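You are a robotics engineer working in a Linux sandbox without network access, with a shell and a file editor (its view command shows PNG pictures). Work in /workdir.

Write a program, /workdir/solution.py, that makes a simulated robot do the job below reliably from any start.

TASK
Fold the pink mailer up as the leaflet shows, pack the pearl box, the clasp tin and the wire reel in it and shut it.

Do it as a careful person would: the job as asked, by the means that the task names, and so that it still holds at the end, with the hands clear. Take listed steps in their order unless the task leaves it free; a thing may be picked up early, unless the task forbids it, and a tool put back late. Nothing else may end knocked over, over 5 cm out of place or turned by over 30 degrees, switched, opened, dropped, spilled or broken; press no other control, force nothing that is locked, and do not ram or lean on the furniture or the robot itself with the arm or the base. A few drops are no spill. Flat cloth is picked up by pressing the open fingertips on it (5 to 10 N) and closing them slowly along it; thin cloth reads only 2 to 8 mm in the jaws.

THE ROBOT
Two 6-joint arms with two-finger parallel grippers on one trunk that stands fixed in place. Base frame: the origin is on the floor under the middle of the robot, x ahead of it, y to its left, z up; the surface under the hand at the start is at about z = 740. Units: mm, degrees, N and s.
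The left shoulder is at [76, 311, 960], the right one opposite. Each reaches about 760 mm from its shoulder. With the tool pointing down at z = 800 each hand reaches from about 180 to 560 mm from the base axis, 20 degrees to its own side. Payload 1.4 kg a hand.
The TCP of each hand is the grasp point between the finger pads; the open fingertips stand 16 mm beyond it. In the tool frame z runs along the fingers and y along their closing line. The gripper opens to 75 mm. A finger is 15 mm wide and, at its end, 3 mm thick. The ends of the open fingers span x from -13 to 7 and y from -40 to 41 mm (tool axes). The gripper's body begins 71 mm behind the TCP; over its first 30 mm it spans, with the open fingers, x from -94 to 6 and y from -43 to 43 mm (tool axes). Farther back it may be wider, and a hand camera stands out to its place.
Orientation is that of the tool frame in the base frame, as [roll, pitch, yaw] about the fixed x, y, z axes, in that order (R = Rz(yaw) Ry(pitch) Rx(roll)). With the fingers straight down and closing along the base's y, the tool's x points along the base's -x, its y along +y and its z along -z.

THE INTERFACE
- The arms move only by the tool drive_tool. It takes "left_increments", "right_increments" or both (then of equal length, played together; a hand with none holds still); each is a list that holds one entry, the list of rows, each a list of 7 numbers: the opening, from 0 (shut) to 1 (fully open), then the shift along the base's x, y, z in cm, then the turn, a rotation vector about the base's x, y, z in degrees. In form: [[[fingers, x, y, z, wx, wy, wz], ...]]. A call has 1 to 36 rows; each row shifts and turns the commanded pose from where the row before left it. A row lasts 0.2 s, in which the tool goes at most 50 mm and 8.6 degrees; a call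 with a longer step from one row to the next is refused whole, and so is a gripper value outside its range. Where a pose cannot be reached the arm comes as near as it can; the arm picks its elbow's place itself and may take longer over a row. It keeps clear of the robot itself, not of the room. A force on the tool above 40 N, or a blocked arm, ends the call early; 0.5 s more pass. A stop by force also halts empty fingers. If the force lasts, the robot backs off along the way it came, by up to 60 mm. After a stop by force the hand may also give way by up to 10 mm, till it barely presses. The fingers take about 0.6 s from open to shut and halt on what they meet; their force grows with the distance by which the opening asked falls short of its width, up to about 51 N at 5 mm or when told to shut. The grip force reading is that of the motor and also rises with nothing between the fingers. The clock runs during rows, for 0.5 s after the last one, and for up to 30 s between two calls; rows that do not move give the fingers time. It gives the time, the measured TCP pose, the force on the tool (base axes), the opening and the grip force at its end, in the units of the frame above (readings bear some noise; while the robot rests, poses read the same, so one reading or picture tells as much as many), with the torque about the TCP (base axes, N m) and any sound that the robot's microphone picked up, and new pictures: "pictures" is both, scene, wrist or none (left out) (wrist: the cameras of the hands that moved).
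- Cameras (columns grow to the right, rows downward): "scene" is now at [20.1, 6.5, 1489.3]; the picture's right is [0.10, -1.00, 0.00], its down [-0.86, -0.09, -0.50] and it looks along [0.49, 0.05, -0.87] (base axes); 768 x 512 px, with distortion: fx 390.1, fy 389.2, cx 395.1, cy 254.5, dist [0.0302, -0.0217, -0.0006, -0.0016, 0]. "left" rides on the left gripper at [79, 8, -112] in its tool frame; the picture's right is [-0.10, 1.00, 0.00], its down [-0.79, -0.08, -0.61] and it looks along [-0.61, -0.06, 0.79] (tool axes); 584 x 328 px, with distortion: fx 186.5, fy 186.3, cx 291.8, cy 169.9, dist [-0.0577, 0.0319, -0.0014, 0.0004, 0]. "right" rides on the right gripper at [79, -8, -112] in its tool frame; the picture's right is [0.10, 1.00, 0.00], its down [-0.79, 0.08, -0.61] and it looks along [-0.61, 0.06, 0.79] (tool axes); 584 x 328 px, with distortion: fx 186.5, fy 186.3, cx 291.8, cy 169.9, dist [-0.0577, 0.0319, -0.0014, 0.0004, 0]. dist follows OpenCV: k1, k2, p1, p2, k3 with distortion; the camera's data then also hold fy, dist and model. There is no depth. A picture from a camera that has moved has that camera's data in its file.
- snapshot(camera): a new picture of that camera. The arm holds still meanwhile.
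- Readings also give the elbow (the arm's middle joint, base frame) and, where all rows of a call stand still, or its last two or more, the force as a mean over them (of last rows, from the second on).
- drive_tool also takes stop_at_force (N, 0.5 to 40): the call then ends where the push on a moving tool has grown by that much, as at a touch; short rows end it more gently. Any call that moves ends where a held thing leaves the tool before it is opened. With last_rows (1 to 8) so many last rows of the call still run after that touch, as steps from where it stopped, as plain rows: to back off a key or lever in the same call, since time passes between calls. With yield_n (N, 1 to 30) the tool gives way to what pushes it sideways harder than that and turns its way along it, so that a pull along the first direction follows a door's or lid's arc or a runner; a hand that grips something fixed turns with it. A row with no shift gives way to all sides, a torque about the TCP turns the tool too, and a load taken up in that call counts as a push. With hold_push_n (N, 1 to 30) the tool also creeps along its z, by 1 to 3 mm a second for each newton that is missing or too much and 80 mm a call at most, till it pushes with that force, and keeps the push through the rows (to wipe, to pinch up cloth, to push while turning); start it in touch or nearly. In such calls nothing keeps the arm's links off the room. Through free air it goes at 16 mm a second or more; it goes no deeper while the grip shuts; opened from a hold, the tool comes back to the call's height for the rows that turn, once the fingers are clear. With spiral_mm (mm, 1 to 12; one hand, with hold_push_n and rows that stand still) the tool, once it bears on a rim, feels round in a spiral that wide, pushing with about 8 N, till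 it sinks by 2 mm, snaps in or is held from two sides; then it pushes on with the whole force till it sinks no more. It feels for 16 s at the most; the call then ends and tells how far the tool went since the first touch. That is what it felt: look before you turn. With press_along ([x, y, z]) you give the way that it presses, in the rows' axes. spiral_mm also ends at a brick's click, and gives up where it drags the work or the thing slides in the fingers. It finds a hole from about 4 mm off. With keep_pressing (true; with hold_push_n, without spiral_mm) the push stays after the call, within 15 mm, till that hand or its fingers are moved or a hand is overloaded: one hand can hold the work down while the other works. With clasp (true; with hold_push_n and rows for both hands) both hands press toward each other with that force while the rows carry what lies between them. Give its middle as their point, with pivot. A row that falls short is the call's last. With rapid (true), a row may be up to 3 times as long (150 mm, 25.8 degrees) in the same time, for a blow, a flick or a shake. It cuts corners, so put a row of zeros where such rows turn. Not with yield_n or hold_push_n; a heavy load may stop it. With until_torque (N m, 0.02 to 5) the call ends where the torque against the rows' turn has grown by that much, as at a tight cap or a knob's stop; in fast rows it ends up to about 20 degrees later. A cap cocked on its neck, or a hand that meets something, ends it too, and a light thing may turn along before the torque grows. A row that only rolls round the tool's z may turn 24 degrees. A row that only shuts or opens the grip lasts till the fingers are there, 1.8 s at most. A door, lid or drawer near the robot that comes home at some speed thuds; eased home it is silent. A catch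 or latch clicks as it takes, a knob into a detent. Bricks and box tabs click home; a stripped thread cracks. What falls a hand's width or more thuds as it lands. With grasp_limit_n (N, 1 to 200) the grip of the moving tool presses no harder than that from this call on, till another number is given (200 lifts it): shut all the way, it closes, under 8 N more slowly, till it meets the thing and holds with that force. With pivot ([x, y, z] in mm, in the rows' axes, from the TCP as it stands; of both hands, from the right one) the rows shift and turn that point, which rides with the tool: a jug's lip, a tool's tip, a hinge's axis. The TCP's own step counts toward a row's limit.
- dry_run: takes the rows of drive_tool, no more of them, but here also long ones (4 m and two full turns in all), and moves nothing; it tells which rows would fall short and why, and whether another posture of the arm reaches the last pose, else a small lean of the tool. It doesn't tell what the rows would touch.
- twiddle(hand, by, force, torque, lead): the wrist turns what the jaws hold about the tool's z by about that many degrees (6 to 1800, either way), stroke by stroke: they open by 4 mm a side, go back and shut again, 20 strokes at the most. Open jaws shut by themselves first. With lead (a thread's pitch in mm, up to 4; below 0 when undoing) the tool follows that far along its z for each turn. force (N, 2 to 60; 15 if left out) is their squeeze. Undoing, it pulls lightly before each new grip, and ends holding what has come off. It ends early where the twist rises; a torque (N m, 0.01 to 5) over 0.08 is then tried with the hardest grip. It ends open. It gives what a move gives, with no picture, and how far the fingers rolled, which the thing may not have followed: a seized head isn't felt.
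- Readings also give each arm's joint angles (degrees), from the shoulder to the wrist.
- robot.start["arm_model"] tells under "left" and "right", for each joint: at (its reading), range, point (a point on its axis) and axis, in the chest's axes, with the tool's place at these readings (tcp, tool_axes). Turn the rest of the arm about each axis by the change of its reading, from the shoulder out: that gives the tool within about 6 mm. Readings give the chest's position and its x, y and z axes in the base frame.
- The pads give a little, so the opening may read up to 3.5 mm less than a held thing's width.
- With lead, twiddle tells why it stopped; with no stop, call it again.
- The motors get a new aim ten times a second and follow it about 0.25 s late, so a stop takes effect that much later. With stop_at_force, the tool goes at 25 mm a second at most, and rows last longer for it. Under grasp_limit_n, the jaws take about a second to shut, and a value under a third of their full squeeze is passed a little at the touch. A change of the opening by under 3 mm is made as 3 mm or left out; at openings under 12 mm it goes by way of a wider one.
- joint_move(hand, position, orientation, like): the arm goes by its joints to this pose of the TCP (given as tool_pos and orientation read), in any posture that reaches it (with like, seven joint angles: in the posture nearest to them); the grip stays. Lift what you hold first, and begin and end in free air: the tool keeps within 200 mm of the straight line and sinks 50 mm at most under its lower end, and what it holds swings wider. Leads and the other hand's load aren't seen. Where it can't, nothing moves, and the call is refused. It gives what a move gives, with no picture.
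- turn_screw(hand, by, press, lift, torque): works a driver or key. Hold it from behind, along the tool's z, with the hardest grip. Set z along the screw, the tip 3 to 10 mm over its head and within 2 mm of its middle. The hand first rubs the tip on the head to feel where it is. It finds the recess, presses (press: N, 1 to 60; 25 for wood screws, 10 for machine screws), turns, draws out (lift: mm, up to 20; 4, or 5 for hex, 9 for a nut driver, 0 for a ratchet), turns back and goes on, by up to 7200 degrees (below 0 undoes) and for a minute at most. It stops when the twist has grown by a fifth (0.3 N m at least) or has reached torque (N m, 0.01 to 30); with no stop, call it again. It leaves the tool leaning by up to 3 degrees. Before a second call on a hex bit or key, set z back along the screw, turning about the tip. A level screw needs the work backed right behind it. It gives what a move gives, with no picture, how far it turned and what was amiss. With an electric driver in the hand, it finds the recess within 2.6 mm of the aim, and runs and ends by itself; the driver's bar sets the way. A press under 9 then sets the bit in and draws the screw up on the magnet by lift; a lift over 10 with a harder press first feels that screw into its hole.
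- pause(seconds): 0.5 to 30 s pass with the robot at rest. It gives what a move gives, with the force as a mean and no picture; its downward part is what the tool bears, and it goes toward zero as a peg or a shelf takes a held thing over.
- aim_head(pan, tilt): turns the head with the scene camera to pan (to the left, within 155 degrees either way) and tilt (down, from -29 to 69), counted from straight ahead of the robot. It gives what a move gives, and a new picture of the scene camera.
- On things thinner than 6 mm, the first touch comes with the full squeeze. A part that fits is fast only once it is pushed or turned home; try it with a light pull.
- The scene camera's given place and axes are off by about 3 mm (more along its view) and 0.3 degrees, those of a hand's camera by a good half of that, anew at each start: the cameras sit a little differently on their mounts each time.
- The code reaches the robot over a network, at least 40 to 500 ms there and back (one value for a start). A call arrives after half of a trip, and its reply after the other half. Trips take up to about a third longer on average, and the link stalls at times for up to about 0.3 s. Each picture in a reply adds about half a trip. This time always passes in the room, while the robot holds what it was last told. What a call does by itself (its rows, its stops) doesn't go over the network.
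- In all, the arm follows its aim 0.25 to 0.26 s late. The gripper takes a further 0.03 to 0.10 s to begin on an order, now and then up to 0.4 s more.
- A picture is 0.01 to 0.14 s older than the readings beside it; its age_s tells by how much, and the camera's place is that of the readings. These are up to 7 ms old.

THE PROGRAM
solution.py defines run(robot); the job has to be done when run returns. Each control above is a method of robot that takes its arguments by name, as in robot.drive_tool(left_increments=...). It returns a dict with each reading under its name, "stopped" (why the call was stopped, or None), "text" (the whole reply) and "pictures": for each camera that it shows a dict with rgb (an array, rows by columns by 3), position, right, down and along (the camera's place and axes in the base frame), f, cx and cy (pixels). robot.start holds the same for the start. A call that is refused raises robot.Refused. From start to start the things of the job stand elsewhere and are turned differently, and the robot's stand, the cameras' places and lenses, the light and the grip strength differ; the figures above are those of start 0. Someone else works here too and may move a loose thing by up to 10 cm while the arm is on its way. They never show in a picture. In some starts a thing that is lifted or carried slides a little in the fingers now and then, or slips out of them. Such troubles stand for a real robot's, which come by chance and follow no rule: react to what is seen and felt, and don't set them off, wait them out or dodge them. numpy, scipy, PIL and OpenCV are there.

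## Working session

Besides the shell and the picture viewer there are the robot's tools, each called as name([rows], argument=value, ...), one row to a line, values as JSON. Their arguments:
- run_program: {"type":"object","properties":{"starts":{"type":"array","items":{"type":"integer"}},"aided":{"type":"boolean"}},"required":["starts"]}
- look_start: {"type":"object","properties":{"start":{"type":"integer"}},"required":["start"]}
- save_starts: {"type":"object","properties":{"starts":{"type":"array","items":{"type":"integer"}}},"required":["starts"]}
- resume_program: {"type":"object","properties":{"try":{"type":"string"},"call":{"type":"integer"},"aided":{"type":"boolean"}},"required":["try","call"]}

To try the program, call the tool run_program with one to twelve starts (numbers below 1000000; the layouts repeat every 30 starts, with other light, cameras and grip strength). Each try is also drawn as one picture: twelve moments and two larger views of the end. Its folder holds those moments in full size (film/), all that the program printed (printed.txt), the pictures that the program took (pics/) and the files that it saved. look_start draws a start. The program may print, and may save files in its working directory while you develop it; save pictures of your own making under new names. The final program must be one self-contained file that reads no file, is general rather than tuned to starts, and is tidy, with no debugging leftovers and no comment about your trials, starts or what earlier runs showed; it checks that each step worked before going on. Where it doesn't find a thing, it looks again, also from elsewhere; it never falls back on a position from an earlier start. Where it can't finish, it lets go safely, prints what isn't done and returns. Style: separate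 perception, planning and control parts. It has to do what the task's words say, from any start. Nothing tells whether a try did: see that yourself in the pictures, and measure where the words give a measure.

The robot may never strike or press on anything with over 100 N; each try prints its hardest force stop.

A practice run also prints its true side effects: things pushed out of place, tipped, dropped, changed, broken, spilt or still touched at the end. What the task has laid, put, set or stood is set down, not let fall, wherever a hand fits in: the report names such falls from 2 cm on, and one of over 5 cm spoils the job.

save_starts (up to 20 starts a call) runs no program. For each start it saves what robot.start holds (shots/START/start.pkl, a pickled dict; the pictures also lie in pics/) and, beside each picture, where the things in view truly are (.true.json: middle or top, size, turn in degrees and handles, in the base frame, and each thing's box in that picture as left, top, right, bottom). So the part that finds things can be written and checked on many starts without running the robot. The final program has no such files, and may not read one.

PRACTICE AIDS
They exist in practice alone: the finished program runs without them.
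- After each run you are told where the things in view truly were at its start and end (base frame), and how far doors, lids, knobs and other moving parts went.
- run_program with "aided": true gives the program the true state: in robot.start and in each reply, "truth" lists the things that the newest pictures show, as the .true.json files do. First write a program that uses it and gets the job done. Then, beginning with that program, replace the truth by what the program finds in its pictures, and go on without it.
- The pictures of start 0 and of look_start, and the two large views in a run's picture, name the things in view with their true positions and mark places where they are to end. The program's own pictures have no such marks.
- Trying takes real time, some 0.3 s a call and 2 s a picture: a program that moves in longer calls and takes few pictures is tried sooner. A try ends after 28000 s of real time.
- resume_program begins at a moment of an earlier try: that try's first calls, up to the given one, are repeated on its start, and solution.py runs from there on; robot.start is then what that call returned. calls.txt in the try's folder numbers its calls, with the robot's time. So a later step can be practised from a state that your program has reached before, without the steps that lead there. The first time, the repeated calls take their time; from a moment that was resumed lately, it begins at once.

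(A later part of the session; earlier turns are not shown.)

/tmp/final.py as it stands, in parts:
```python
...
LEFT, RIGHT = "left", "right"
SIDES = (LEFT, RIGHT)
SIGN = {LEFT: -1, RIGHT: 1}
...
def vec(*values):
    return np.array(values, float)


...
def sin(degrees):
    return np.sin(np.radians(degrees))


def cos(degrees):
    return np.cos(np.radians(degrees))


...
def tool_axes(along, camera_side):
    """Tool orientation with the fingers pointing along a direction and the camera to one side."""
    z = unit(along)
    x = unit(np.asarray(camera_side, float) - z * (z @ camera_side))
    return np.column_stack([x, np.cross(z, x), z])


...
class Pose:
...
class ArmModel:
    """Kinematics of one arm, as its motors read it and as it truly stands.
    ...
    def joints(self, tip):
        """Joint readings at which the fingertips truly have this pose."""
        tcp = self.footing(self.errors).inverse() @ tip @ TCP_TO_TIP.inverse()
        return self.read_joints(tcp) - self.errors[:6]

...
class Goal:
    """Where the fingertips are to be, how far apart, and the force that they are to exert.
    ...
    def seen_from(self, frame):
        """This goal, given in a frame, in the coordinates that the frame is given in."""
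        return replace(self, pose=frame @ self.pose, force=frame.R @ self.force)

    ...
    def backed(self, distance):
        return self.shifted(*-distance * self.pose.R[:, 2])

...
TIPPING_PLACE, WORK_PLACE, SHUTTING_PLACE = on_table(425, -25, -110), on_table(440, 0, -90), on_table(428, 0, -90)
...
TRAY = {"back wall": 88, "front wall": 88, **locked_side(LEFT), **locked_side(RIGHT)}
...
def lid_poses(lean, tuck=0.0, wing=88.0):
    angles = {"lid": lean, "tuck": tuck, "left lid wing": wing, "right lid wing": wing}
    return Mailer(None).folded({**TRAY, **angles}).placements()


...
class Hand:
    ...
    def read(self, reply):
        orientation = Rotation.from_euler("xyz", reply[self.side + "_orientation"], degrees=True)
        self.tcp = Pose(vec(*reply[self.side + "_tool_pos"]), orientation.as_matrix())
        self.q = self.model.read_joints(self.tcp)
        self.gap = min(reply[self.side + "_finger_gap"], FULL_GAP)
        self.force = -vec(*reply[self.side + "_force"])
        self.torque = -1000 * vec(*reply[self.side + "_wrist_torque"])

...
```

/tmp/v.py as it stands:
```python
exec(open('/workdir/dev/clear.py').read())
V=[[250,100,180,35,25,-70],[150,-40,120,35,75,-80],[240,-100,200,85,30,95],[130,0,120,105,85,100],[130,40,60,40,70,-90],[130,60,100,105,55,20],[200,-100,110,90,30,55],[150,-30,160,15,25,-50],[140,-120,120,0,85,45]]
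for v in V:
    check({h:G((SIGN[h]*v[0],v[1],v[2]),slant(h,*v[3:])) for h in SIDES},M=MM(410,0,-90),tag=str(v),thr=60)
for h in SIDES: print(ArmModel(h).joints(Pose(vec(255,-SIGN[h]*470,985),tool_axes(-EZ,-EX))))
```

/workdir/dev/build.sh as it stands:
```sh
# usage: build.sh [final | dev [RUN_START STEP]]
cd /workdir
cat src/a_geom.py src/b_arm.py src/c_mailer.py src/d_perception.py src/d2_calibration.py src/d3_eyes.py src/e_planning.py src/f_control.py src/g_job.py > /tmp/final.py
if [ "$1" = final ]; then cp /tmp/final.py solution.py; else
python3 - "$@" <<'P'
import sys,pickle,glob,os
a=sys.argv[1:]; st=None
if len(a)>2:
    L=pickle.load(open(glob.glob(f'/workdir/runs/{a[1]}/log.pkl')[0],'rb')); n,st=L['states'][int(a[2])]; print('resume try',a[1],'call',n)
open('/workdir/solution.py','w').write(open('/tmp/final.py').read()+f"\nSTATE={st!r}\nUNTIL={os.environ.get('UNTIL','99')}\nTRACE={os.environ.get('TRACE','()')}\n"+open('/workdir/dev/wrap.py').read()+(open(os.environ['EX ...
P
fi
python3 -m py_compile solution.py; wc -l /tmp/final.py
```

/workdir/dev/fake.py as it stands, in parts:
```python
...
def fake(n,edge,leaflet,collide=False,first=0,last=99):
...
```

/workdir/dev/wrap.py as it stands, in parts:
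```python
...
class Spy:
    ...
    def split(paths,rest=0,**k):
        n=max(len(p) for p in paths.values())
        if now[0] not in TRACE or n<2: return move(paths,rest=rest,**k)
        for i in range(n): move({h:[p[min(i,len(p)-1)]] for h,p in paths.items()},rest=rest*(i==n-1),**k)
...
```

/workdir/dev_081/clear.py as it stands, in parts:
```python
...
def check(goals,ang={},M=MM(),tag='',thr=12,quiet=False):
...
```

```bash
cd /workdir; cat src/a_geom.py src/b_arm.py src/d3_eyes.py; sed -n 338,368p src/g_job.py
```

```text
"""Folds a roll-end mailer from its flat blank, packs three things in it and shuts it.

Parts: geometry and models, perception, planning, control, and the job itself.
Units are mm, degrees and N. The mailer's own frame has X to the right of someone
who faces its front wall, Y towards the lid and Z up from the table.
"""
import re
from contextlib import suppress
from dataclasses import dataclass, field, replace
from itertools import product

import cv2
import numpy as np
from scipy.ndimage import map_coordinates
from scipy.optimize import least_squares
from scipy.spatial.transform import Rotation

TABLE_Z = 740.0
LEFT, RIGHT = "left", "right"
SIDES = (LEFT, RIGHT)
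SIGN = {LEFT: -1, RIGHT: 1}
OTHER = {LEFT: RIGHT, RIGHT: LEFT}
EX, EY, EZ = np.eye(3)


class Failure(Exception):
    """A step of the job cannot be finished."""


class Setback(Exception):
    """A move was cut short, or the work is not where it was; the step may be tried again."""


# ======================================================================================
# Geometry
# ======================================================================================

def vec(*values):
    return np.array(values, float)


def unit(v):
    v = np.asarray(v, float)
    return v / np.linalg.norm(v)


def sin(degrees):
    return np.sin(np.radians(degrees))


def cos(degrees):
    return np.cos(np.radians(degrees))


def wrap(degrees, period=360.0):
    return (degrees + period / 2) % period - period / 2


def turn(rotation_vector):
    """Rotation matrix of a rotation vector in degrees."""
    return cv2.Rodrigues(np.radians(np.asarray(rotation_vector, float)))[0]


def turn_vector(matrix):
    return Rotation.from_matrix(matrix).as_rotvec(degrees=True)


def tool_axes(along, camera_side):
    """Tool orientation with the fingers pointing along a direction and the camera to one side."""
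    z = unit(along)
    x = unit(np.asarray(camera_side, float) - z * (z @ camera_side))
    return np.column_stack([x, np.cross(z, x), z])


@dataclass
class Pose:
    p: np.ndarray
    R: np.ndarray = field(default_factory=lambda: np.eye(3))

    def __matmul__(self, other):
        return Pose(self.p + self.R @ other.p, self.R @ other.R)

    def inverse(self):
        return Pose(-self.R.T @ self.p, self.R.T)

    def apply(self, points):
        return np.asarray(points, float) @ self.R.T + self.p

    def shifted(self, offset):
        return Pose(self.p + offset, self.R)

    def turned(self, rotation_vector, about):
        R = turn(rotation_vector)
        return Pose(about + R @ (self.p - about), R @ self.R)

    def towards(self, other, share):
        return Pose(self.p + share * (other.p - self.p),
                    turn(share * turn_vector(other.R @ self.R.T)) @ self.R)


def on_table(x, y, yaw):
    return Pose(vec(x, y, TABLE_Z), turn(EZ * yaw))


def yaw_of(pose):
    return np.degrees(np.arctan2(pose.R[1, 0], pose.R[0, 0]))


def apart(a, b):
    """How far two poses on the table differ, with a degree counting as 2.5 mm."""
    return np.hypot(np.linalg.norm(a.p - b.p), 2.5 * wrap(yaw_of(a) - yaw_of(b)))


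# ======================================================================================
# Model of an arm
# ======================================================================================

JOINT_LOW = vec(-148, -88, 20, -88, 2, -118)
JOINT_HIGH = vec(173, 118, 175, 88, 178, 118)
JOINT_STIFFNESS = vec(80, 80, 80, 10, 10, 10) * 1000 * np.pi / 180    # N mm per degree
JOINT_FRICTION = vec(0.12, 0.37, 0.22, 0.29, 0.27, 0.2)                # degrees of lag
UNSEEN_FLEX = 0.06    # share of a joint's wind-up that lies beyond its motor's reading
UPPER_ARM, FOREARM, WRIST_LINK = 264.0, vec(-60, 0, 245), 74.0
WRIST_TO_TCP = vec(44.2, 0, 166.2)
TCP_TO_TIP = Pose(vec(3, 0, 15))
FULL_GAP = 75.0


SPHERE = np.array([unit(v) for v in product((-1, 0, 1), repeat=3) if any(v)])
TRUNK = np.array(list(product((-100, 158), (-380, 380), (878, 895))), float)


def padded(points, radius):
    """Points whose convex hull is that of the given ones, grown by a radius."""
    return (np.array(points, float)[:, None] + radius * SPHERE).reshape(-1, 3)


class ArmModel:
    """Kinematics of one arm, as its motors read it and as it truly stands.

    The errors are six joint offsets, the shift and tilt of the arm's foot, and the
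    shift and tilt of the hand camera on its mount.
    """

    ERROR_SPREAD = vec(1.2, 2, 2.5, 3, 2, 2, 5, 5, 4, 0.8, 0.8, 1.7, 1.7, 2.2, 0.2, 0.2)

    def __init__(self, side):
        self.sign = SIGN[side]
        self.foot = vec(60, -300 * self.sign, 960)
        self.errors = np.zeros(16)

    def chain(self, q):
        """Points on the six joint axes, the axes, and the TCP's pose."""
        R = turn(EZ * self.sign * q[0])
        shoulder, pitch_axis = self.foot + 20 * R[:, 0], R[:, 1]
        R = R @ turn(EY * q[1])
        elbow = shoulder + UPPER_ARM * R[:, 2]
        R = R @ turn(EY * q[2])
        wrist = elbow + R @ FOREARM
        R = R @ turn(EY * q[3])
        knuckle, swing_axis = wrist + WRIST_LINK * R[:, 2], self.sign * R[:, 0]
        R = R @ turn(EX * self.sign * (q[4] - 90)) @ turn(EZ * self.sign * q[5])
        points = np.array([self.foot, shoulder, elbow, wrist, knuckle, knuckle])
        axes = np.array([self.sign * EZ, pitch_axis, pitch_axis, pitch_axis, swing_axis,
                         self.sign * R[:, 2]])
        return points, axes, Pose(knuckle + R @ WRIST_TO_TCP, R)

    def read_tcp(self, q):
        return self.chain(q)[2]

    def read_joints(self, tcp):
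        """Joint angles for a TCP pose as it is read; a pose too far off gives a straight elbow."""
        knuckle = tcp.p - tcp.R @ WRIST_TO_TCP - self.foot
        heading = np.degrees(np.arctan2(knuckle[1], knuckle[0]))
        plane = turn(EZ * heading)
        along = plane.T @ tcp.R[:, 2]
        pitch = np.degrees(np.arctan2(along[0], along[2])) % 360
        swing = -np.degrees(np.arcsin(np.clip(along[1], -1, 1)))
        wrist = plane.T @ knuckle - 20 * EX - WRIST_LINK * vec(sin(pitch), 0, cos(pitch))
        forearm = np.linalg.norm(FOREARM)
        bend = np.arccos(np.clip((wrist @ wrist - UPPER_ARM ** 2 - forearm ** 2)
                                 / (2 * UPPER_ARM * forearm), -1, 1))
        shoulder = np.degrees(np.arctan2(wrist[0], wrist[2])
                              - np.arctan2(forearm * np.sin(bend), UPPER_ARM + forearm * np.cos(bend)))
        elbow = np.degrees(bend + np.arctan2(-FOREARM[0], FOREARM[2]))
        roll = (plane @ turn(EY * pitch) @ turn(EX * swing)).T @ tcp.R
        return vec(self.sign * heading, shoulder, elbow, pitch - shoulder - elbow,
                   90 + self.sign * swing, self.sign * np.degrees(np.arctan2(roll[1, 0], roll[0, 0])))

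    def footing(self, errors):
        tilt = turn([errors[9], errors[10], 0])
        return Pose(self.foot + errors[6:9] - tilt @ self.foot, tilt)

    def tip(self, q, errors=None):
        """True pose of the point between the fingertips at these joint readings."""
        errors = self.errors if errors is None else errors
        return self.footing(errors) @ self.read_tcp(q + errors[:6]) @ TCP_TO_TIP

    def joints(self, tip):
        """Joint readings at which the fingertips truly have this pose."""
        tcp = self.footing(self.errors).inverse() @ tip @ TCP_TO_TIP.inverse()
        return self.read_joints(tcp) - self.errors[:6]

    def camera(self, q, mount, errors=None):
        """True pose of the hand camera, whose given pose in the tool's frame is mount."""
        errors = self.errors if errors is None else errors
        true_mount = Pose(mount.p + errors[11:14], mount.R @ turn([errors[14], errors[15], 0]))
        return self.tip(q, errors) @ TCP_TO_TIP.inverse() @ true_mount

    def bodies(self, q, gap, margin):
        """Convex hulls round the two fingers, the gripper's body, and the parts behind it."""
        points, axes, _ = self.chain(q + self.errors[:6])
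        _, shoulder, elbow, wrist, knuckle, _ = self.footing(self.errors).apply(points)
        hand = [padded([(x, side * (gap / 2 + y), z) for y, x, z in
                        ((0, 4, 0), (0, -5, 0), (3, 4, 0), (3, -5, 0), (0, 4, -87), (0, -88, -87),
                         (19, 4, -87), (19, -88, -87))], margin) for side in (-1, 1)]
        hand += [padded(list(product((-97, 3), (-46, 46), (-117, -87))), margin),
                 padded([(-47, 0, -130), (-47, 0, -215)], 34 + margin),
                 padded([(0, 0, -150), (76, -8 * self.sign, -138)], 24 + margin)]
        swing_motor = knuckle - self.sign * axes[4] * 85
        return [self.tip(q).apply(part) for part in hand] + [
            padded(ends, radius + margin) for ends, radius in
            (((knuckle, swing_motor), 40), ((knuckle, wrist), 48), ((wrist, elbow), 58), ((elbow, shoulder), 58))]

    def margin(self, tip):
        """Degrees that the joints have left to their limits at this pose."""
        q = self.joints(tip)
        return min((q - JOINT_LOW).min(), (JOINT_HIGH - q).min())

    def jacobian(self, q, point):
        """Shift of a point on the tool (mm) and turn of the tool per degree of each joint."""
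        points, axes, _ = self.chain(q)
        return np.vstack([np.radians(np.cross(axes, point - points)).T, axes.T])

    def wind_up(self, q, force, point):
        """How far the soft joints must be aimed past q to exert this force at this point."""
        return np.degrees(self.jacobian(q, point)[:3].T @ force) / JOINT_STIFFNESS


class Eyes:
    """Takes the pictures, and keeps what they have shown of the table, the mailer and the items."""

    SCENE, TILT = "scene", 55

    def __init__(self, robot, hands):
        self.robot, self.hands = robot, hands
        self.calibration = Calibration({side: hand.model for side, hand in hands.items()})
        self.table = self.mailer = self.backdrop = None
        self.items = things_to_pack()

    def turn_head(self, pan=0):
        self.robot.aim_head(pan=pan, tilt=self.TILT)

    def sight(self, camera, reply=None):
        """A picture, placed as the calibration has it, with the robot's own parts masked."""
        picture = Picture((reply or self.robot.snapshot(camera=camera))["pictures"][camera])
        placing = len(self.calibration.placings)
        if camera == self.SCENE:
            sighting = Sighting(None, None, picture.camera, picture, placing)
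            picture.hide([TRUNK])
        else:
            hand = self.hands[camera]
            sighting = Sighting(camera, hand.q, hand.tcp.inverse() @ picture.camera, picture, placing)
        picture.camera = self.calibration.camera(sighting)
        for side, hand in self.hands.items():
            picture.hide(hand.model.bodies(hand.q, hand.gap, 3)[:3] if side == camera
                         else hand.model.bodies(hand.q, hand.gap, 8))
        return sighting

    def mailer_sight(self, camera, reply=None):
        """As sight, with the items and the leaflet's pink drawings masked as well."""
        sighting = self.sight(camera, reply)
        sighting.picture.hide([padded(item.corners(), 4) for item in self.items if item.pose])
        if camera == self.SCENE:
            sighting.picture.clear[self.backdrop] = 0
        return sighting

    def survey(self):
        """Finds the table and the flat blank; says whether the blank is in view."""
        picture = self.sight(self.SCENE).picture
        self.table = find_table(picture)
        foot = picture.project(vec(self.table.leaflet + 5, 0, TABLE_Z))[1]
        pink = cv2.dilate((picture.pink > 0.3).astype(np.uint8), np.ones((5, 5), np.uint8)) > 0
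        self.backdrop = pink & (np.arange(len(pink)) < foot)[:, None]
        picture.clear[self.backdrop] = 0
        self.mailer = search_mailer(picture, Mailer(None), range(0, 360, 30))
        return self.mailer is not None and mismatch(mailer_view(picture, self.mailer), self.mailer) < 0.2

    def calibrate(self, sightings):
        """Learns from sightings of the blank where it now lies."""
        self.calibration.placings.append(self.mailer.frame)
        self.calibration.learn(sightings)
        self.mailer = self.mailer.placed(self.calibration.placings[-1])

    def look(self, expected=None, cameras=()):
        """Finds the mailer again, and measures the creases for which new angles are expected."""
        scene, creases = self.mailer_sight(self.SCENE).picture, list(expected or ())
        guesses = [self.mailer.folded(expected), self.mailer] if expected else [self.mailer]
        mailer = locate_mailer(scene, guesses, creases)
        views = [mailer_view(scene, mailer)]
        if creases:
            close = [mailer_view(self.mailer_sight(side).picture, mailer, 100, 2) for side in cameras]
            likely = {name: [guess.angles[name] for guess in guesses] for name in creases}
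            mailer = measure_creases(views + close, mailer, likely)
        self.mailer = fit_mailer(views, mailer, grains=(2, 1))

    def mailer_has_moved(self):
        return has_moved(self.mailer_sight(self.SCENE).picture, self.mailer)

    def spot(self, camera, items):
        """Notes where a new picture shows the items; gives back those that it does not show."""
        poses = find_items(self.sight(camera).picture, items, self.table)
        for item in items:
            item.pose = poses.get(item.name, item.pose)
        return [item for item in items if item.name not in poses]


        self.hands.move(RIGHT, [start], speed=50, keep_trim=True)
        self.motion.set_gap({RIGHT: 0}, limit=200)
        self.hands.push([lifting(angle, rest=rest) for angle in np.linspace(rest, top, 10)[1:]], speed=70)
        self.motion.settle(RIGHT, tolerance=2)
        self.motion.wait(5)
        free = lifting(sprung, 3, 24)
        self.hands.push([lifting(angle, rest=sprung) for angle in (90, 75)]
                        + [free.opened(0), free, free.backed(50)], speed=70)
        self.finish(RIGHT)

    def tip_back_wall(self, top=151):
        """Bends the back wall far forward, from where it springs back upright."""
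        self.slide(TIPPING_PLACE, 16)
        self.hands.rest(gate)
        self.hold_down(BACK_HOLD)
        rest = self.angles["back wall"]
        self.hands.approach(RIGHT, way_behind_back_wall(rest))
        for first, last in ((rest, 106), (115, top)):
            self.hands.move(RIGHT, [behind_back_wall(angle, rest) for angle in np.linspace(first, last, 5)], speed=60)
            self.motion.settle(RIGHT, tolerance=2)
        self.motion.wait(8)
        self.hands.move(RIGHT, [behind_back_wall(angle, 88) for angle in (135, 120, 105, 90)]
                        + way_behind_back_wall(86)[::-1], speed=80)
        self.finish(RIGHT)

    def fold_front_wall(self):
        self.work(self.lift_front_wall, {"front wall": 42, **self.unchanged("back wall", "lid")},
                  lambda: self.angles["front wall"] > 30, "the front wall does not rise", tries=4)
        expected = {"front wall": 86, "left front ear": -14, "right front ear": -14}
        self.work(self.tip_front_wall, {**expected, **self.unchanged("back wall", "lid")},
                  lambda: self.angles["front wall"] > 72, "the front wall does not stay up",
```

```bash
cd /workdir; cat dev/v.py | head -60; cat dev/fake.py | head -120; cat dev/x2.py
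```

```text
import sys,glob,pickle,json
src=open('/tmp/final.py').read(); exec(src); w=open('/workdir/dev/wrap.py').read(); exec(w[:w.index('class Spy')])
def load(run): return pickle.load(open(sorted(glob.glob(f'/workdir/runs/{run}/log.pkl') or glob.glob(f'/workdir/runs/{run}*/log.pkl'))[0],'rb'))
def hand_of(e,h):
    H=Hand(h,e['r']); H.model.errors=e['errors'][h]; H.aim=e['aim'][h]; return H
def show(run,a,b,sides='lr',keys=None):
    prev=None
    for e in load(run)['log']:
        if not a<=e['n']<=b: continue
        F=thaw(e['frame']); o=f"{e['n']} {e['where'][:9]}"
        if 'left_tool_pos' in e['r']:
            for h in SIDES:
                if h[0] not in sides: continue
                H=hand_of(e,h); t=F.inverse()@H.tip; g=thaw(e['goal'][h]).seen_from(F.inverse())
                o+=f" {h[0]}{t.p} e{t.p-g.pose.p} F{F.R.T@H.force} g{H.gap:.0f}"
        if 'scene' in e['r']['pictures'] and e['raw']:
            o+=f" => {[int(v) for v in e['raw']['centre'][:2]]} {e['raw']['yaw']:.0f} t{e['raw']['tilt']} "+' '.join(f'{abbr(k)}{v:.0f}'+'?'*(k not in e['fresh']) for k,v in sorted(e['ang'].items()) if (abbr(k) in keys if keys else abs(v)>2))
        if e['call']=='snapshot' and 'scene' not in e['r']['pictures']: continue
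        import re; o=re.sub(r'\s+',' ',o).replace('[ ','[').replace('.','').replace('-0','0')
        if e['call']=='snapshot' and prev: prev+=o[o.find(' =>'):] if '=>' in o else ''
        else:
            if prev: print(prev)
            prev=o
    print(prev)
if __name__=='__main__':
    a=sys.argv; show(a[1],int(a[2]),int(a[3]),a[4] if len(a)>4 else 'lr',a[5].split(',') if len(a)>5 else None)
import sys,pickle,json,glob,functools,collections
exec(open('/tmp/final.py').read())
np.set_printoptions(precision=0, suppress=True, linewidth=200)
src=open('/workdir/dev/clear.py').read(); exec(src[src.index('def MM'):src.index('import itertools')])
LAY={}
for s in range(30):
    t=json.load(open(glob.glob(f'/workdir/shots/{s}/pics/*scene*.true.json')[0])); t=t['things'] if isinstance(t,dict) else t
    LAY[s]={x['name']:x for x in t}
def where():
    f=sys._getframe()
    while f:
        if isinstance(f.f_locals.get('self'),Job) and f.f_code.co_name not in('work','look','<lambda>','play','aim'): return f.f_code.co_name
        f=f.f_back
class Robot:
    Refused=KeyError
    def __init__(s,n): s.start=pickle.load(open(f'/workdir/shots/{n}/start.pkl','rb')); s.t=0
    def pause(s,seconds): s.t+=seconds
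    def aim_head(s,**k): pass
def fake(n,edge,leaflet,collide=False,first=0,last=99):
    R=Robot(n); job=Job(R); L=LAY[n]; e=job.eyes; m=L['pink mailer']; e.table=Table(edge,leaflet); e.mailer=Mailer(on_table(*m['centre'][:2],m['yaw'])); job.hands.frame=e.mailer.frame
    for it in e.items: it.pose=on_table(*L[it.name]['centre'][:2],L[it.name]['yaw'])
    def look(expected=None,cameras=()): e.mailer=e.mailer.folded(expected or {})
    e.look=look; e.mailer_has_moved=lambda: False; e.spot=lambda c,i: []; job.holds=lambda s,i: True; job.calibrate=lambda v: None
    worst=collections.defaultdict(lambda:(99,)); hits=collections.defaultdict(lambda:(99,)); low=[]; counts=collections.Counter(); mode=['move']
    def play(aims,rest=0,**o):
        w=where(); R.t+=0.2*(max(len(a) for a in aims.values())+rest)+0.8; counts['calls']+=1
        if collide and mode[0]=='swing':
            for k in range(0,max(len(a) for a in aims.values()),1):
                G={h:Goal(e.mailer.frame.inverse()@job.motion[h].model.tip(aims[h][k][0] if h in aims else job.motion[h].model.joints(job.motion[h].goal.pose)),round(job.motion[h].goal.gap)) for h in SIDES}
                for d,nm in check(G,e.mailer.angles,e.mailer.frame,quiet=True)[:3]:
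                    if 'joint' not in nm and (nm[0]+'.'!=nm[:2] or {'l':LEFT,'r':RIGHT}[nm[0]] in aims): hits[w,nm]=min(hits[w,nm],(round(d),k,len(list(aims.values())[0])))
        for h,a in aims.items():
            H=job.motion[h]; H.aim=a[-1][0]; H.q=H.model.joints(H.goal.pose); H.gap=H.goal.gap
            if w=='pinch_up' and H.gap==0: H.gap=66
    job.motion._play=play; job.motion.settle=lambda *a,**k: None
    sw=job.motion._swing
    def swing(g,**o): mode[0]='swing'; sw(g,**o); mode[0]='move'
    job.motion.travel=swing
    Hand.tip=property(lambda H: H.goal.pose if hasattr(H,"goal") else H.model.tip(H.q))
    for h in SIDES:
        def aim(goal,H=job.motion[h],h=h):
            q=H.model.joints(goal.pose); w=where(); mg=min(H.model.margin(goal.pose),q[2]-35); k=(w,h[0]); worst[k]=min(worst[k],(round(mg),tuple(int(v) for v in q)))
            if w not in('pick','set_down'):
                for B in H.model.bodies(q,goal.gap,0)[:5]: low.extend([(*p[:2],w) for p in B[B[:,2]<762]])
            return Hand.aim_for(H,goal)
        job.motion[h].aim_for=aim
    drag=job.drag
    def fdrag(tr):
        drag(tr); a,b=[np.array([tr[h][k].p for h in SIDES]) for k in (0,-1)]; ang=lambda p: np.degrees(np.arctan2(*(p[1]-p[0])[1::-1]))
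        e.mailer=e.mailer.placed(e.mailer.frame.turned(EZ*(ang(b)-ang(a)),a[0]).shifted(b[0]-a[0])); counts['drags']+=1
    job.drag=fdrag
    sd=job.set_down; parks=[]
    def fsd(s,i,spot): sd(s,i,spot); parks.append((i.name[:5],*map(int,spot[:2])))
    job.set_down=fsd
    err=''
    for i,(name,step) in enumerate(job.steps()):
        if i==0: job.hands.rest(clear_of_table); continue
        if i>last: break
        try: step()
        except (Failure,Setback) as x: err=f'FAIL {i} {x}'; break
    return dict(err=err,worst=worst,hits=hits,low=low,counts=counts,t=R.t,parks=parks)
if __name__=='__main__':
    for edge,leaf in ((190,674),(340,815)):
        r=fake(8 if edge==190 else 16,edge,leaf,True); print(edge,r['err'],r['counts'],r['t'],r['parks'])
        print(' joints',[(k,v) for k,v in r['worst'].items() if v[0]<10])
        print(' hits',[(k,v) for k,v in r['hits'].items() if v[0]<12])
        P=np.array([p[:2] for p in r['low']]); print(' low',P.min(0),P.max(0),{p[2] for p in r['low'] if abs(p[1])>300})
def peek(job,label,side,keys):
    r=job.motion.reply; spy=job.robot; spy.snapshot(camera='scene'); job.motion.reply=r
    H=job.motion[side]; t=job.hands.tip(side).p
    print(spy.n,label,t,'e',t-(job.hands.frame.inverse()@H.goal.pose).p,'F',job.hands.frame.R.T@H.force,f"g{H.gap:.1f}",[int(v) for v in spy.raw['centre'][:2]],*[f"{abbr(k)}{v:.0f}"+'?'*(k not in spy.fresh) for k,v in spy.ang.items() if abbr(k) in keys])
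JOB=[]
_init=Job.__init__
def init(self,r): _init(self,r); JOB.append(self)
Job.__init__=init
_move=Hands.move
def move(self,side,goals,**o):
    _move(self,side,goals,**o)
    if JOB[0].robot.where() in WATCH and side==RIGHT: peek(JOB[0],JOB[0].robot.where()[:6],side,['lid','tuck','LLW','RLW'])
Hands.move=move
WATCH=('tuck_in','lower_wings_in','press_lid')
```

```bash
cd /workdir; python3 dev/v.py 117_start1 530 585 lr lid,tuck,LLW,RLW,BW 2>&1 | cut -c1-260 | head -150
```

```text
530 curl_tuck l[-38 -58 39] e[-1 -1 -1] F[-1 -3 -6] g2 r[62 96 211] e[0 0 4] F[-1 2 0] g2
531 curl_tuck l[-38 -58 39] e[0 -1 -1] F[0 0 -9] g2 r[63 60 205] e[1 0 3] F[1 0 -1] g2
532 curl_tuck l[-37 -59 39] e[1 -2 -1] F[-2 -4 -8] g2 r[64 62 186] e[2 0 2] F[0 4 -2] g2
533 curl_tuck l[-37 -59 39] e[1 -2 -1] F[-2 -4 -7] g2 r[64 70 163] e[2 0 0] F[0 3 -3] g2
534 curl_tuck l[-38 -59 38] e[0 -2 -2] F[0 -2 -8] g2 r[64 69 162] e[2 -1 -1] F[0 2 -2] g2
535 curl_tuck l[-38 -59 38] e[0 -2 -2] F[0 -2 -7] g2 r[62 69 161] e[0 -2 -1] F[-2 5 -3] g2
536 curl_tuck l[-38 -59 38] e[0 -2 -2] F[-2 -2 -8] g2 r[62 71 161] e[0 0 -2] F[-1 1 0] g2
537 curl_tuck l[-38 -59 38] e[0 -2 -2] F[-1 -3 -8] g2 r[62 71 161] e[0 0 -2] F[-1 2 0] g2
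538 curl_tuck l[-39 -58 39] e[-1 -1 -1] F[0 -1 -7] g2 r[63 21 191] e[1 2 1] F[1 -2 2] g2
539 curl_tuck l[-39 -58 39] e[-1 -1 -1] F[-1 0 -8] g2 r[63 31 199] e[1 3 1] F[-1 -1 -1] g2
540 curl_tuck l[-39 -58 39] e[-1 -1 -1] F[1 0 -8] g2 r[142 4 218] e[1 1 0] F[1 1 1] g30
541 finish l[-39 -58 38] e[-1 -1 -2] F[0 0 -9] g2 r[202 -37 191] e[1 1 1] F[-1 0 0] g30
542 finish l[-39 -58 40] e[0 0 1] F[0 -1 1] g36 r[202 -37 191] e[1 1 1] F[-1 0 1] g30
543 finish l[-79 -58 98] e[-1 -1 0] F[0 -1 1] g36 r[202 -37 191] e[1 1 1] F[0 0 0] g30
544 finish l[-198 -38 192] e[0 1 2] F[0 -1 1] g36 r[202 -37 191] e[1 1 1] F[0 0 0] g30 => [430, 0] -90 t0 BW91? LLW0 lid-5 RLW-10 tuck56
548 lower_win l[-176 73 188] e[0 -1 1] F[0 3 1] g36 r[172 163 148] e[-3 76 -39] F[0 1 0] g36
549 lower_win l[-177 72 189] e[-1 -1 2] F[0 2 1] g36 r[171 160 138] e[-4 74 -48] F[0 -4 1] g36 => [430, 0] -90 t0 BW91 LLW0 lid-5 RLW-10 tuck56
551 follow l[-127 65 136] e[0 -2 -2] F[0 -1 0] g36 r[124 73 128] e[-2 0 -10] F[1 -3 1] g36
552 follow l[-127 66 139] e[0 -1 1] F[0 -2 0] g36 r[124 75 140] e[-3 3 3] F[0 -7 -1] g36
553 follow l[-127 66 139] e[0 -1 0] F[0 -1 0] g36 r[127 72 139] e[1 -1 1] F[0 -7 0] g36
554 follow l[-127 66 139] e[0 -1 0] F[1 -1 -1] g36 r[125 74 141] e[-1 1 3] F[1 -2 0] g36
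555 lower_win l[-126 65 139] e[1 -2 1] F[1 0 -1] g2 r[125 74 141] e[-1 1 3] F[-1 2 0] g0
556 follow l[-87 18 142] e[-1 -7 0] F[4 3 -1] g2 r[92 26 135] e[7 2 -6] F[-3 0 -1] g0
557 follow l[-85 22 141] e[1 -3 0] F[5 4 -2] g2 r[88 21 137] e[2 -3 -4] F[-2 0 0] g0
558 follow l[-86 24 141] e[0 -1 0] F[2 3 -4] g2 r[87 21 138] e[1 -4 -3] F[-1 -1 0] g0
559 follow l[-86 24 141] e[0 -1 0] F[0 2 -4] g2 r[85 22 138] e[-1 -3 -4] F[-2 0 1] g0
560 follow l[-87 -17 104] e[-1 -1 1] F[0 -1 -3] g2 r[88 -21 87] e[2 -5 -16] F[0 1 -2] g0
561 follow l[-88 -16 104] e[-2 0 0] F[1 -2 0] g2 r[89 -20 96] e[3 -4 -7] F[0 0 2] g0
562 follow l[-88 -16 103] e[-2 0 0] F[0 0 -2] g2 r[88 -18 100] e[2 -2 -3] F[-1 0 2] g0
563 follow l[-88 -16 103] e[-2 0 0] F[1 0 0] g2 r[83 -14 109] e[-3 2 5] F[1 0 0] g0
564 lower_win l[-88 -16 103] e[-1 0 -1] F[0 1 -4] g2 r[84 -13 110] e[-2 3 7] F[0 0 0] g0
565 leave_win l[-88 -16 103] e[-2 0 0] F[0 1 -3] g2 r[83 -10 119] e[-4 6 15] F[-1 1 1] g12
566 leave_win l[-88 -16 103] e[-2 0 0] F[1 0 -3] g2 r[130 -45 128] e[-2 -1 -5] F[2 -1 3] g12
567 leave_win l[-88 -16 103] e[-2 0 -1] F[0 0 -3] g2 r[200 -40 185] e[-2 -2 -5] F[1 1 1] g12 => [446, 3] -87 t1 BW91 LLW87 lid31 RLW86 tuck55
570 lower_win l[-85 -27 103] e[-2 0 -1] F[0 0 -3] g2 r[82 -19 186] e[-3 -2 -6] F[-1 5 1] g0
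571 lower_win l[-85 -27 103] e[-1 0 -1] F[0 1 -2] g2 r[10 -8 164] e[-5 0 -5] F[0 -1 -2] g0
572 lower_win l[-85 -27 103] e[-1 0 -1] F[0 -1 -3] g2 r[15 -7 165] e[0 0 -4] F[-1 1 1] g0
573 lower_win l[-85 -27 103] e[-1 0 -1] F[1 0 -4] g2 r[14 -8 168] e[-1 -1 -1] F[0 1 2] g0
574 lower_win l[-85 -27 103] e[-1 0 -1] F[0 0 -3] g2 r[16 -7 168] e[1 0 -1] F[1 -4 0] g0
575 lower_win l[-85 -27 103] e[-1 0 -1] F[0 0 -3] g2 r[20 -12 159] e[5 -4 -3] F[1 -2 -4] g0
576 leave_win l[-89 -20 101] e[-2 -4 -3] F[1 1 0] g12 r[22 -8 160] e[7 0 -3] F[0 0 -2] g0
577 leave_win l[-133 -43 132] e[-1 0 -2] F[-1 0 1] g12 r[22 -8 160] e[7 0 -3] F[-1 0 -2] g0
578 leave_win l[-197 -43 191] e[-1 -1 1] F[0 -1 2] g12 r[22 -8 159] e[7 0 -3] F[-1 0 -2] g0
579 lower_win l[-197 -43 191] e[0 -1 1] F[0 -1 1] g12 r[22 -46 119] e[7 -5 -6] F[-1 0 -2] g0
580 lower_win l[-198 -43 191] e[-1 -1 1] F[-1 -2 0] g12 r[13 -15 175] e[-2 -2 -7] F[0 2 0] g0
581 lower_win l[-197 -43 192] e[0 -1 2] F[-1 -1 0] g12 r[198 -68 185] e[-4 1 -5] F[0 -4 -1] g0
582 lower_win l[-198 -43 192] e[-1 -1 2] F[-1 -1 1] g12 r[204 -71 192] e[2 -2 2] F[0 -2 -1] g0 => [453, 2] -88 t0 BW91 LLW88 lid40 RLW88 tuck68
```

```bash
cd /workdir; python3 dev/v.py 117_start2 686 725 lr lid,tuck,LLW,RLW,BW 2>&1 | cut -c1-200; python3 dev/v.py 117_start9 606 640 lr lid,tuck,LLW,RLW,BW 2>&1 | cut -c1-200; sed -n '/^def check/,/^import itertools/p' dev/clear.py
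```

```text
688 lower_win l[-176 65 192] e[1 -1 4] F[0 2 0] g35 r[172 125 190] e[-3 47 3] F[0 8 2] g36
689 lower_win l[-176 67 192] e[0 1 4] F[0 -2 0] g35 r[171 129 186] e[-4 51 -1] F[0 -4 -1] g36
690 lower_win l[-176 66 191] e[0 0 4] F[0 0 0] g35 r[173 128 184] e[-2 50 -3] F[0 -1 0] g36 => [421, 4] -90 t0 BW91 LLW0 lid-4 RLW-10 tuck55
692 follow l[-130 62 141] e[-3 -1 2] F[1 0 -1] g35 r[126 68 136] e[-1 0 -2] F[-1 -4 -1] g36
693 follow l[-126 62 140] e[1 0 1] F[-1 2 -1] g35 r[126 68 139] e[0 0 1] F[0 3 1] g36
694 follow l[-127 62 139] e[0 -1 0] F[0 1 0] g35 r[126 69 140] e[0 1 1] F[-1 1 0] g36
695 follow l[-127 62 139] e[0 -1 1] F[0 1 0] g35 r[125 68 141] e[-2 0 3] F[1 6 1] g36
696 lower_win l[-127 62 139] e[0 -1 0] F[0 -1 -2] g2 r[125 68 143] e[-1 1 5] F[1 2 -1] g2
697 follow l[-86 21 143] e[-1 0 3] F[13 5 2] g3 r[87 25 147] e[1 4 7] F[-8 -3 -3] g3
698 follow l[-87 22 143] e[-1 1 3] F[10 2 -1] g4 r[87 26 147] e[2 5 7] F[-10 -1 -6] g4
699 follow l[-87 23 143] e[-1 2 4] F[12 2 -2] g4 r[88 27 147] e[2 6 7] F[-11 -1 -7] g4
700 follow l[-87 24 143] e[-1 3 3] F[14 5 -2] g4 r[88 28 147] e[2 7 7] F[-11 -1 -9] g4
701 follow l[-85 -15 107] e[1 0 3] F[0 -2 -3] g2 r[82 -14 114] e[-4 2 11] F[-1 0 -1] g2
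702 follow l[-85 -15 107] e[2 1 4] F[-1 0 -2] g2 r[84 -12 114] e[-3 3 10] F[-2 3 -7] g2
703 follow l[-85 -15 107] e[1 1 4] F[-1 -2 -4] g2 r[83 -12 114] e[-3 4 11] F[0 2 -6] g2
704 follow l[-85 -15 107] e[1 1 4] F[-2 -2 -4] g2 r[83 -12 115] e[-3 4 11] F[2 2 -8] g2
705 lower_win l[-85 -14 108] e[1 1 4] F[-2 -1 -2] g2 r[83 -12 114] e[-3 4 11] F[0 2 -9] g2
706 leave_win l[-85 -15 107] e[1 1 4] F[-1 0 -4] g2 r[101 -29 73] e[14 -13 -30] F[0 1 0] g12
707 leave_win l[-86 -15 107] e[0 1 4] F[0 0 -4] g2 r[131 -43 133] e[-1 1 0] F[1 1 1] g12
708 leave_win l[-87 -14 107] e[0 2 4] F[0 0 -4] g2 r[200 -40 191] e[-1 1 1] F[-1 -2 -1] g12 => [426, 4] -88 t1 BW91 LLW90 lid29 RLW85 tuck53
711 lower_win l[-86 -16 107] e[-1 2 4] F[0 -1 -5] g2 r[86 -17 194] e[1 -2 -1] F[-1 2 0] g0
712 lower_win l[-86 -16 107] e[-1 2 4] F[0 0 -4] g2 r[12 -2 175] e[-3 3 4] F[0 0 -1] g0
713 lower_win l[-86 -16 107] e[-1 2 4] F[-1 -1 -4] g2 r[16 -6 167] e[1 -1 -4] F[0 1 0] g0
714 lower_win l[-86 -16 107] e[-1 2 4] F[0 1 -4] g2 r[16 -5 169] e[1 0 -3] F[-1 2 0] g0
715 lower_win l[-86 -16 107] e[-1 2 4] F[0 0 -5] g2 r[16 -5 169] e[1 0 -2] F[-1 4 1] g0
716 lower_win l[-86 -16 107] e[-1 2 4] F[-1 0 -3] g2 r[17 -8 166] e[2 -3 2] F[1 -1 -4] g0
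717 leave_win l[-93 -20 97] e[-6 -4 -6] F[0 0 0] g12 r[17 -8 166] e[2 -3 1] F[1 -1 -2] g0
718 leave_win l[-133 -44 138] e[-1 0 4] F[-3 -2 3] g12 r[16 -8 166] e[1 -3 1] F[-1 0 -3] g0
719 leave_win l[-197 -36 195] e[1 -1 5] F[0 -2 0] g12 r[16 -7 165] e[1 -3 1] F[0 -1 -3] g0
720 lower_win l[-197 -36 196] e[1 -1 6] F[0 -1 0] g12 r[21 -51 116] e[6 -10 -9] F[1 0 -1] g0
721 lower_win l[-197 -36 196] e[1 -1 6] F[1 0 0] g12 r[15 -16 180] e[0 -2 -2] F[-1 2 0] g0
722 lower_win l[-197 -36 196] e[1 -1 6] F[-1 -1 0] g12 r[199 -52 190] e[-2 2 0] F[-1 -4 0] g0 => [431, 2] -84 t0 BW90? LLW52 lid13 RLW54 tuck63
608 lower_win l[-175 71 187] e[1 1 0] F[0 3 1] g36 r[166 168 148] e[-7 80 -39] F[-1 4 1] g36
609 lower_win l[-177 72 187] e[-1 2 -1] F[-1 1 0] g36 r[168 166 139] e[-6 77 -48] F[0 -4 0] g36
610 lower_win l[-176 71 186] e[0 1 -1] F[0 -2 -1] g36 r[168 168 151] e[-5 80 -35] F[0 0 0] g36 => [427, -5] -90 t0 BW91 LLW0 lid-3 RLW-11 tuck54
612 follow l[-125 66 141] e[2 2 2] F[1 -2 1] g36 r[128 77 149] e[3 4 11] F[-1 -7 -2] g36
613 follow l[-127 62 136] e[0 -3 -2] F[0 1 0] g36 r[127 76 148] e[2 3 10] F[-1 -4 -5] g36
614 follow l[-127 68 143] e[0 3 5] F[-1 -4 0] g36 r[127 74 148] e[1 1 10] F[-2 -4 -7] g36
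615 follow l[-127 63 135] e[0 -2 -3] F[1 0 1] g36 r[116 65 121] e[-10 -8 -17] F[1 6 0] g36
616 lower_win l[-127 62 136] e[0 -3 -3] F[0 -1 0] g2 r[118 66 117] e[-8 -7 -20] F[0 2 1] g2
617 follow l[-84 19 140] e[1 -4 0] F[14 -1 -3] g5 r[100 22 132] e[15 -1 -9] F[-12 -1 4] g7
618 follow l[-81 18 141] e[4 -5 1] F[4 0 -1] g4 r[103 22 129] e[18 -1 -11] F[-4 -1 0] g7
619 attempt l[-86 19 140] e[-4 1 0] F[0 1 1] g18 r[96 19 130] e[-5 -3 0] F[-1 0 0] g2
620 attempt l[-95 -25 230] e[-7 2 1] F[0 -1 2] g18 r[96 19 130] e[-5 -3 0] F[-1 1 0] g2
621 attempt l[-204 -38 189] e[-2 2 -1] F[0 1 0] g18 r[96 19 131] e[-5 -3 0] F[-1 -1 1] g2
622 attempt l[-202 -43 187] e[0 -4 -3] F[0 2 2] g18 r[96 19 131] e[-5 -3 0] F[0 0 0] g2
623 attempt l[-202 -43 187] e[0 -4 -3] F[0 2 0] g18 r[96 18 132] e[0 -1 1] F[-1 0 0] g16
624 attempt l[-202 -43 187] e[0 -3 -3] F[0 0 1] g18 r[91 -27 222] e[-4 0 3] F[1 -1 0] g16
625 attempt l[-202 -43 187] e[0 -3 -3] F[0 0 0] g18 r[195 -36 193] e[-3 -1 3] F[1 3 2] g16
626 attempt l[-202 -43 187] e[0 -3 -3] F[0 0 1] g18 r[198 -36 189] e[0 0 -1] F[0 1 0] g16 => [444, 14] -110 t0 BW90? LLW40 lid-7 RLW40 tuck56
630 lower_win l[-154 16 193] e[1 -4 -2] F[0 -2 -1] g36 r[153 16 195] e[0 -2 -1] F[-1 1 0] g36 => [444, 14] -110 t0 BW90 LLW40 lid-7 RLW40 tuck56
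632 follow l[-116 43 140] e[1 -2 -2] F[1 1 0] g36 r[116 43 139] e[0 0 -3] F[-2 1 -1] g36
633 follow l[-118 44 139] e[-1 -1 -2] F[0 0 0] g36 r[116 45 142] e[-1 2 0] F[-3 2 1] g36
634 follow l[-117 44 139] e[1 -1 -2] F[-1 0 0] g36 r[116 44 142] e[-1 1 0] F[2 -2 0] g36
635 follow l[-117 44 138] e[0 0 -4] F[-1 0 0] g36 r[116 44 142] e[-1 1 0] F[0 0 0] g36
636 lower_win l[-116 45 139] e[1 0 -3] F[1 -1 1] g2 r[116 44 142] e[-1 1 0] F[2 0 0] g2
637 follow l[-89 28 141] e[-3 -2 -2] F[8 1 -2] g3 r[88 35 146] e[2 5 2] F[-11 1 1] g4
638 follow l[-86 26 142] e[-1 -4 -1] F[9 2 -4] g4 r[90 34 144] e[4 4 0] F[-12 0 1] g4
639 follow l[-86 26 143] e[-1 -4 0] F[12 6 -2] g4 r[91 34 144] e[5 4 1] F[-11 -2 1] g4
640 follow l[-86 27 144] e[-1 -3 0] F[13 1 -4] g5 r[91 35 144] e[6 4 1] F[-13 -2 1] g4
def check(goals,ang={},M=MM(),tag='',thr=12,quiet=False):
    from scipy.spatial import cKDTree
    pl=Mailer(M).folded(ang).placements(); H={}; out=[]; o=''
    OL={n:pl[n].apply(PANELS[n].outline) for n in PANELS}; lo={n:v.min(0) for n,v in OL.items()}; hi={n:v.max(0) for n,v in OL.items()}
    for h,g in goals.items():
        H[h],q=hand_pts(h,g,M); m=ArmModel(h); w=g.seen_from(M); d=1.06*m.wind_up(q,w.force,w.pose.apply(w.contact))
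        mg=min(m.margin(w.pose),(q+d-JOINT_LOW).min(),(JOINT_HIGH-q-d).min(),q[2]-35)
        o+=f' {h[0]} q{q} mg{mg:.0f} wind{np.linalg.norm(m.read_tcp(q).p-m.read_tcp(q+d).p):.0f}'; out.append((mg+5,h[0]+'.joint'))
        for k,P in H[h].items():
            if k=='tip': continue
            lo_,hi_=P.min(0),P.max(0)
            if k!='finger': out.append((P[:,2].min(),f'{h[0]}.{k}-table'))
            W=M.apply(P); out.append((np.hypot(np.maximum(W[:,0]-156,0),np.maximum(abs(W[:,2]-886)-7,0)).min(),f'{h[0]}.{k}-plate'))
            for n in PANELS:
                if ((lo[n]-hi_)>35).any() or ((lo_-hi[n])>35).any(): continue
                if k=='finger' and pl[n].apply(PANELS[n].outline)[:,2].max()<4: continue
                out.append((pdist(P,n,pl[n])+(5 if k=='finger' else 0),f'{h[0]}.{k}-{n}'))
    if len(H)==2:
        T={k:cKDTree(v) for k,v in H[RIGHT].items()}
        for a,P in H[LEFT].items():
            for b in T: out.append((T[b].query(P)[0].min()-10,f'{a}-{b}'))
    for h,g in goals.items():
        w=M@g.pose; out.append(((w.apply(vec(76,0,-127))[0]-170)/2,h[0]+'.camx')); mm=ArmModel(h); out.append(((mm.chain(mm.joints(w))[0][4][0]-175)/2,h[0]+'.wx'))
    out.sort()
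    if not quiet: print(tag,o,'|',', '.join(f'{n} {d:.0f}' for d,n in out if d<thr and 'joint' not in n))
    return out
import itertools
```

```bash
cd /workdir; sh dev/build.sh final >/dev/null; cat > /tmp/t1.py <<'E'
exec(open('/workdir/dev/fake.py').read().split("if __name__")[0])
def wg(side,wing,lean,a,pt=(127,193.5),gap=0):
    s=SIGN[side]
    jaws=Pose(vec(s*pt[0],pt[1],0),tool_axes(vec(-s*sin(a),-cos(a),0),vec(s*cos(a),-sin(a),0)))
    return Goal(lid_poses(lean,wing=wing)[side+' lid wing']@jaws,gap)
for a in (45,38,32):
  for wing,lean,back,gap in ((3,-4,40,50),(3,-4,0,50),(45,0,0,0),(70,4,0,0),(80,8,0,0),(88,12,0,0),(89,20,0,0),(89,28,0,0),(89,36,0,0)):
    G={h:wg(h,wing,lean,a,gap=gap).backed(back) for h in SIDES}
    ang={**TRAY,'lid':lean,'tuck':55,'left lid wing':wing,'right lid wing':wing}
    check(G,ang,SHUTTING_PLACE,tag=f'a{a} w{wing} l{lean}',thr=30) if 0 else None
    out=check(G,ang,SHUTTING_PLACE,quiet=True)
    q=ArmModel(RIGHT).joints(G[RIGHT].seen_from(SHUTTING_PLACE).pose)
    print(a,wing,lean,back,q,[(n,round(d)) for d,n in out if d<32 and not n.startswith('l.') and 'wing' not in n][:7])
E
python3 /tmp/t1.py
```

```text
45 3 -4 40 [  6.  41.  67.  69.  45. -77.] [('r.joint', 24)]
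45 3 -4 0 [ 10.  41.  73.  59.  45. -72.] []
45 45 0 0 [ 19.  15. 116.   9.  72. -18.] [('r.finger-tuck', 29)]
45 70 4 0 [ 30.  11. 125.  -2.  98.   6.] [('r.finger-tuck', 15)]
45 80 8 0 [ 35.  11. 128.  -7. 110.  16.] [('r.finger-tuck', 9)]
45 88 12 0 [ 39.  12. 130. -11. 120.  24.] [('r.finger-tuck', 7)]
45 89 20 0 [ 43.  13. 139. -28. 127.  22.] [('r.finger-tuck', 7)]
45 89 28 0 [ 46.  18. 146. -49. 132.  18.] [('r.finger-tuck', 7)]
45 89 36 0 [ 49.  29. 151. -74. 137.  12.] [('r.finger-tuck', 7), ('r.joint', 19), ('r.wrist-plate', 28)]
38 3 -4 40 [  9.  42.  62.  72.  52. -74.] [('r.joint', 21)]
38 3 -4 0 [ 12.  43.  68.  63.  52. -70.] [('r.joint', 30)]
38 45 0 0 [ 20.  19. 108.  20.  75. -19.] [('r.finger-tuck', 23)]
38 70 4 0 [ 29.  14. 116.  10.  96.   7.] [('r.finger-tuck', 11)]
38 80 8 0 [ 34.  13. 120.   6. 107.  17.] [('r.finger-tuck', 5), ('r.body-tuck', 31)]
38 88 12 0 [ 38.  13. 123.   2. 116.  25.] [('r.finger-tuck', -16), ('j5-j5', 26), ('r.body-tuck', 28)]
38 89 20 0 [ 41.  12. 133. -13. 122.  25.] [('r.finger-tuck', -17), ('j5-j5', 26), ('r.body-tuck', 28)]
38 89 28 0 [ 44.  14. 141. -32. 128.  22.] [('r.finger-tuck', -17), ('r.body-tuck', 28)]
38 89 36 0 [ 47.  21. 148. -54. 134.  18.] [('r.finger-tuck', -17), ('r.body-tuck', 28), ('r.joint', 32)]
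32 3 -4 40 [ 12.  44.  56.  76.  58. -72.] [('r.joint', 17)]
32 3 -4 0 [ 15.  45.  63.  67.  58. -69.] [('r.joint', 26), ('r.finger-tuck', 32)]
32 45 0 0 [ 22.  22. 100.  30.  77. -20.] [('r.finger-tuck', 20), ('r.finger-lid', 32)]
32 70 4 0 [ 29.  18. 109.  20.  95.   7.] [('r.finger-tuck', 8), ('r.body-tuck', 30), ('r.finger-lid', 32)]
32 80 8 0 [ 33.  16. 113.  16. 105.  18.] [('r.finger-tuck', 6), ('r.body-tuck', 27), ('r.finger-lid', 32)]
32 88 12 0 [ 36.  15. 116.  12. 112.  26.] [('r.finger-tuck', -33), ('j5-j5', 22), ('r.body-tuck', 25), ('r.finger-lid', 32)]
32 89 20 0 [ 39.  13. 127.  -3. 119.  27.] [('r.finger-tuck', -42), ('j5-j5', 20), ('r.body-tuck', 24), ('r.finger-lid', 32)]
32 89 28 0 [ 43.  13. 136. -19. 125.  25.] [('r.finger-tuck', -42), ('r.body-tuck', 24), ('j5-j5', 25), ('r.finger-lid', 32)]
32 89 36 0 [ 46.  17. 144. -39. 130.  22.] [('r.finger-tuck', -42), ('r.body-tuck', 24), ('r.finger-lid', 32)]
```

```bash
cd /workdir; ls runs/117_start2/pics | tail -32 | tr '\n' ' '; grep -n "^70[0-9]\|^69[6-9]" runs/117_start2/calls.txt | cut -c1-250; grep -n -i "near the other\|leant\|left the tool" runs/117_start2/verbose.txt | tail -12 | cut -c1-250
```

```text
746_right.json 746_right.png 759_scene.json 759_scene.png 760_left.json 760_left.png 761_right.json 761_right.png 763_scene.json 763_scene.png 781_scene.json 781_scene.png 782_right.json 782_right.png 795_scene.json 795_scene.png 796_left.json 796_left.png 797_right.json 797_right.png 799_scene.json 799_scene.png 817_scene.json 817_scene.png 818_right.json 818_right.png 831_scene.json 831_scene.png 832_left.json 832_left.png 833_right.json 833_right.png 696:696 1573.3 s drive_tool
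697:697 1579.0 s drive_tool
698:698 1580.2 s drive_tool
699:699 1581.4 s drive_tool
700:700 1582.7 s drive_tool
701:701 1586.2 s drive_tool
702:702 1587.4 s drive_tool
703:703 1588.7 s drive_tool
704:704 1589.9 s drive_tool
705:705 1590.9 s drive_tool
706:706 1592.8 s drive_tool
707:707 1595.2 s drive_tool
708:708 1602.3 s drive_tool
709:709 1602.6 s snapshot
```

```bash
cd /workdir; python3 - <<'E'
import cv2,numpy as np
a=cv2.imread('runs/117_start2/pics/709_scene.png'); b=cv2.imread('runs/117_start2/pics/710_right.png')
print(a.shape,b.shape)
A=cv2.resize(a[150:330,280:520],None,fx=4,fy=4,interpolation=cv2.INTER_CUBIC)
B=cv2.resize(b[20:260,130:450],None,fx=3,fy=3,interpolation=cv2.INTER_CUBIC)
cv2.imwrite('pics/t.png',np.hstack([A,B]))
E
```

```text
[ WARN:0@0.008] global loadsave.cpp:275 findDecoder imread_('runs/117_start2/pics/709_scene.png'): can't open/read file: check file path/integrity
[ WARN:0@0.008] global loadsave.cpp:275 findDecoder imread_('runs/117_start2/pics/710_right.png'): can't open/read file: check file path/integrity
Traceback (most recent call last):
  File "<stdin>", line 3, in <module>
AttributeError: 'NoneType' object has no attribute 'shape'
```

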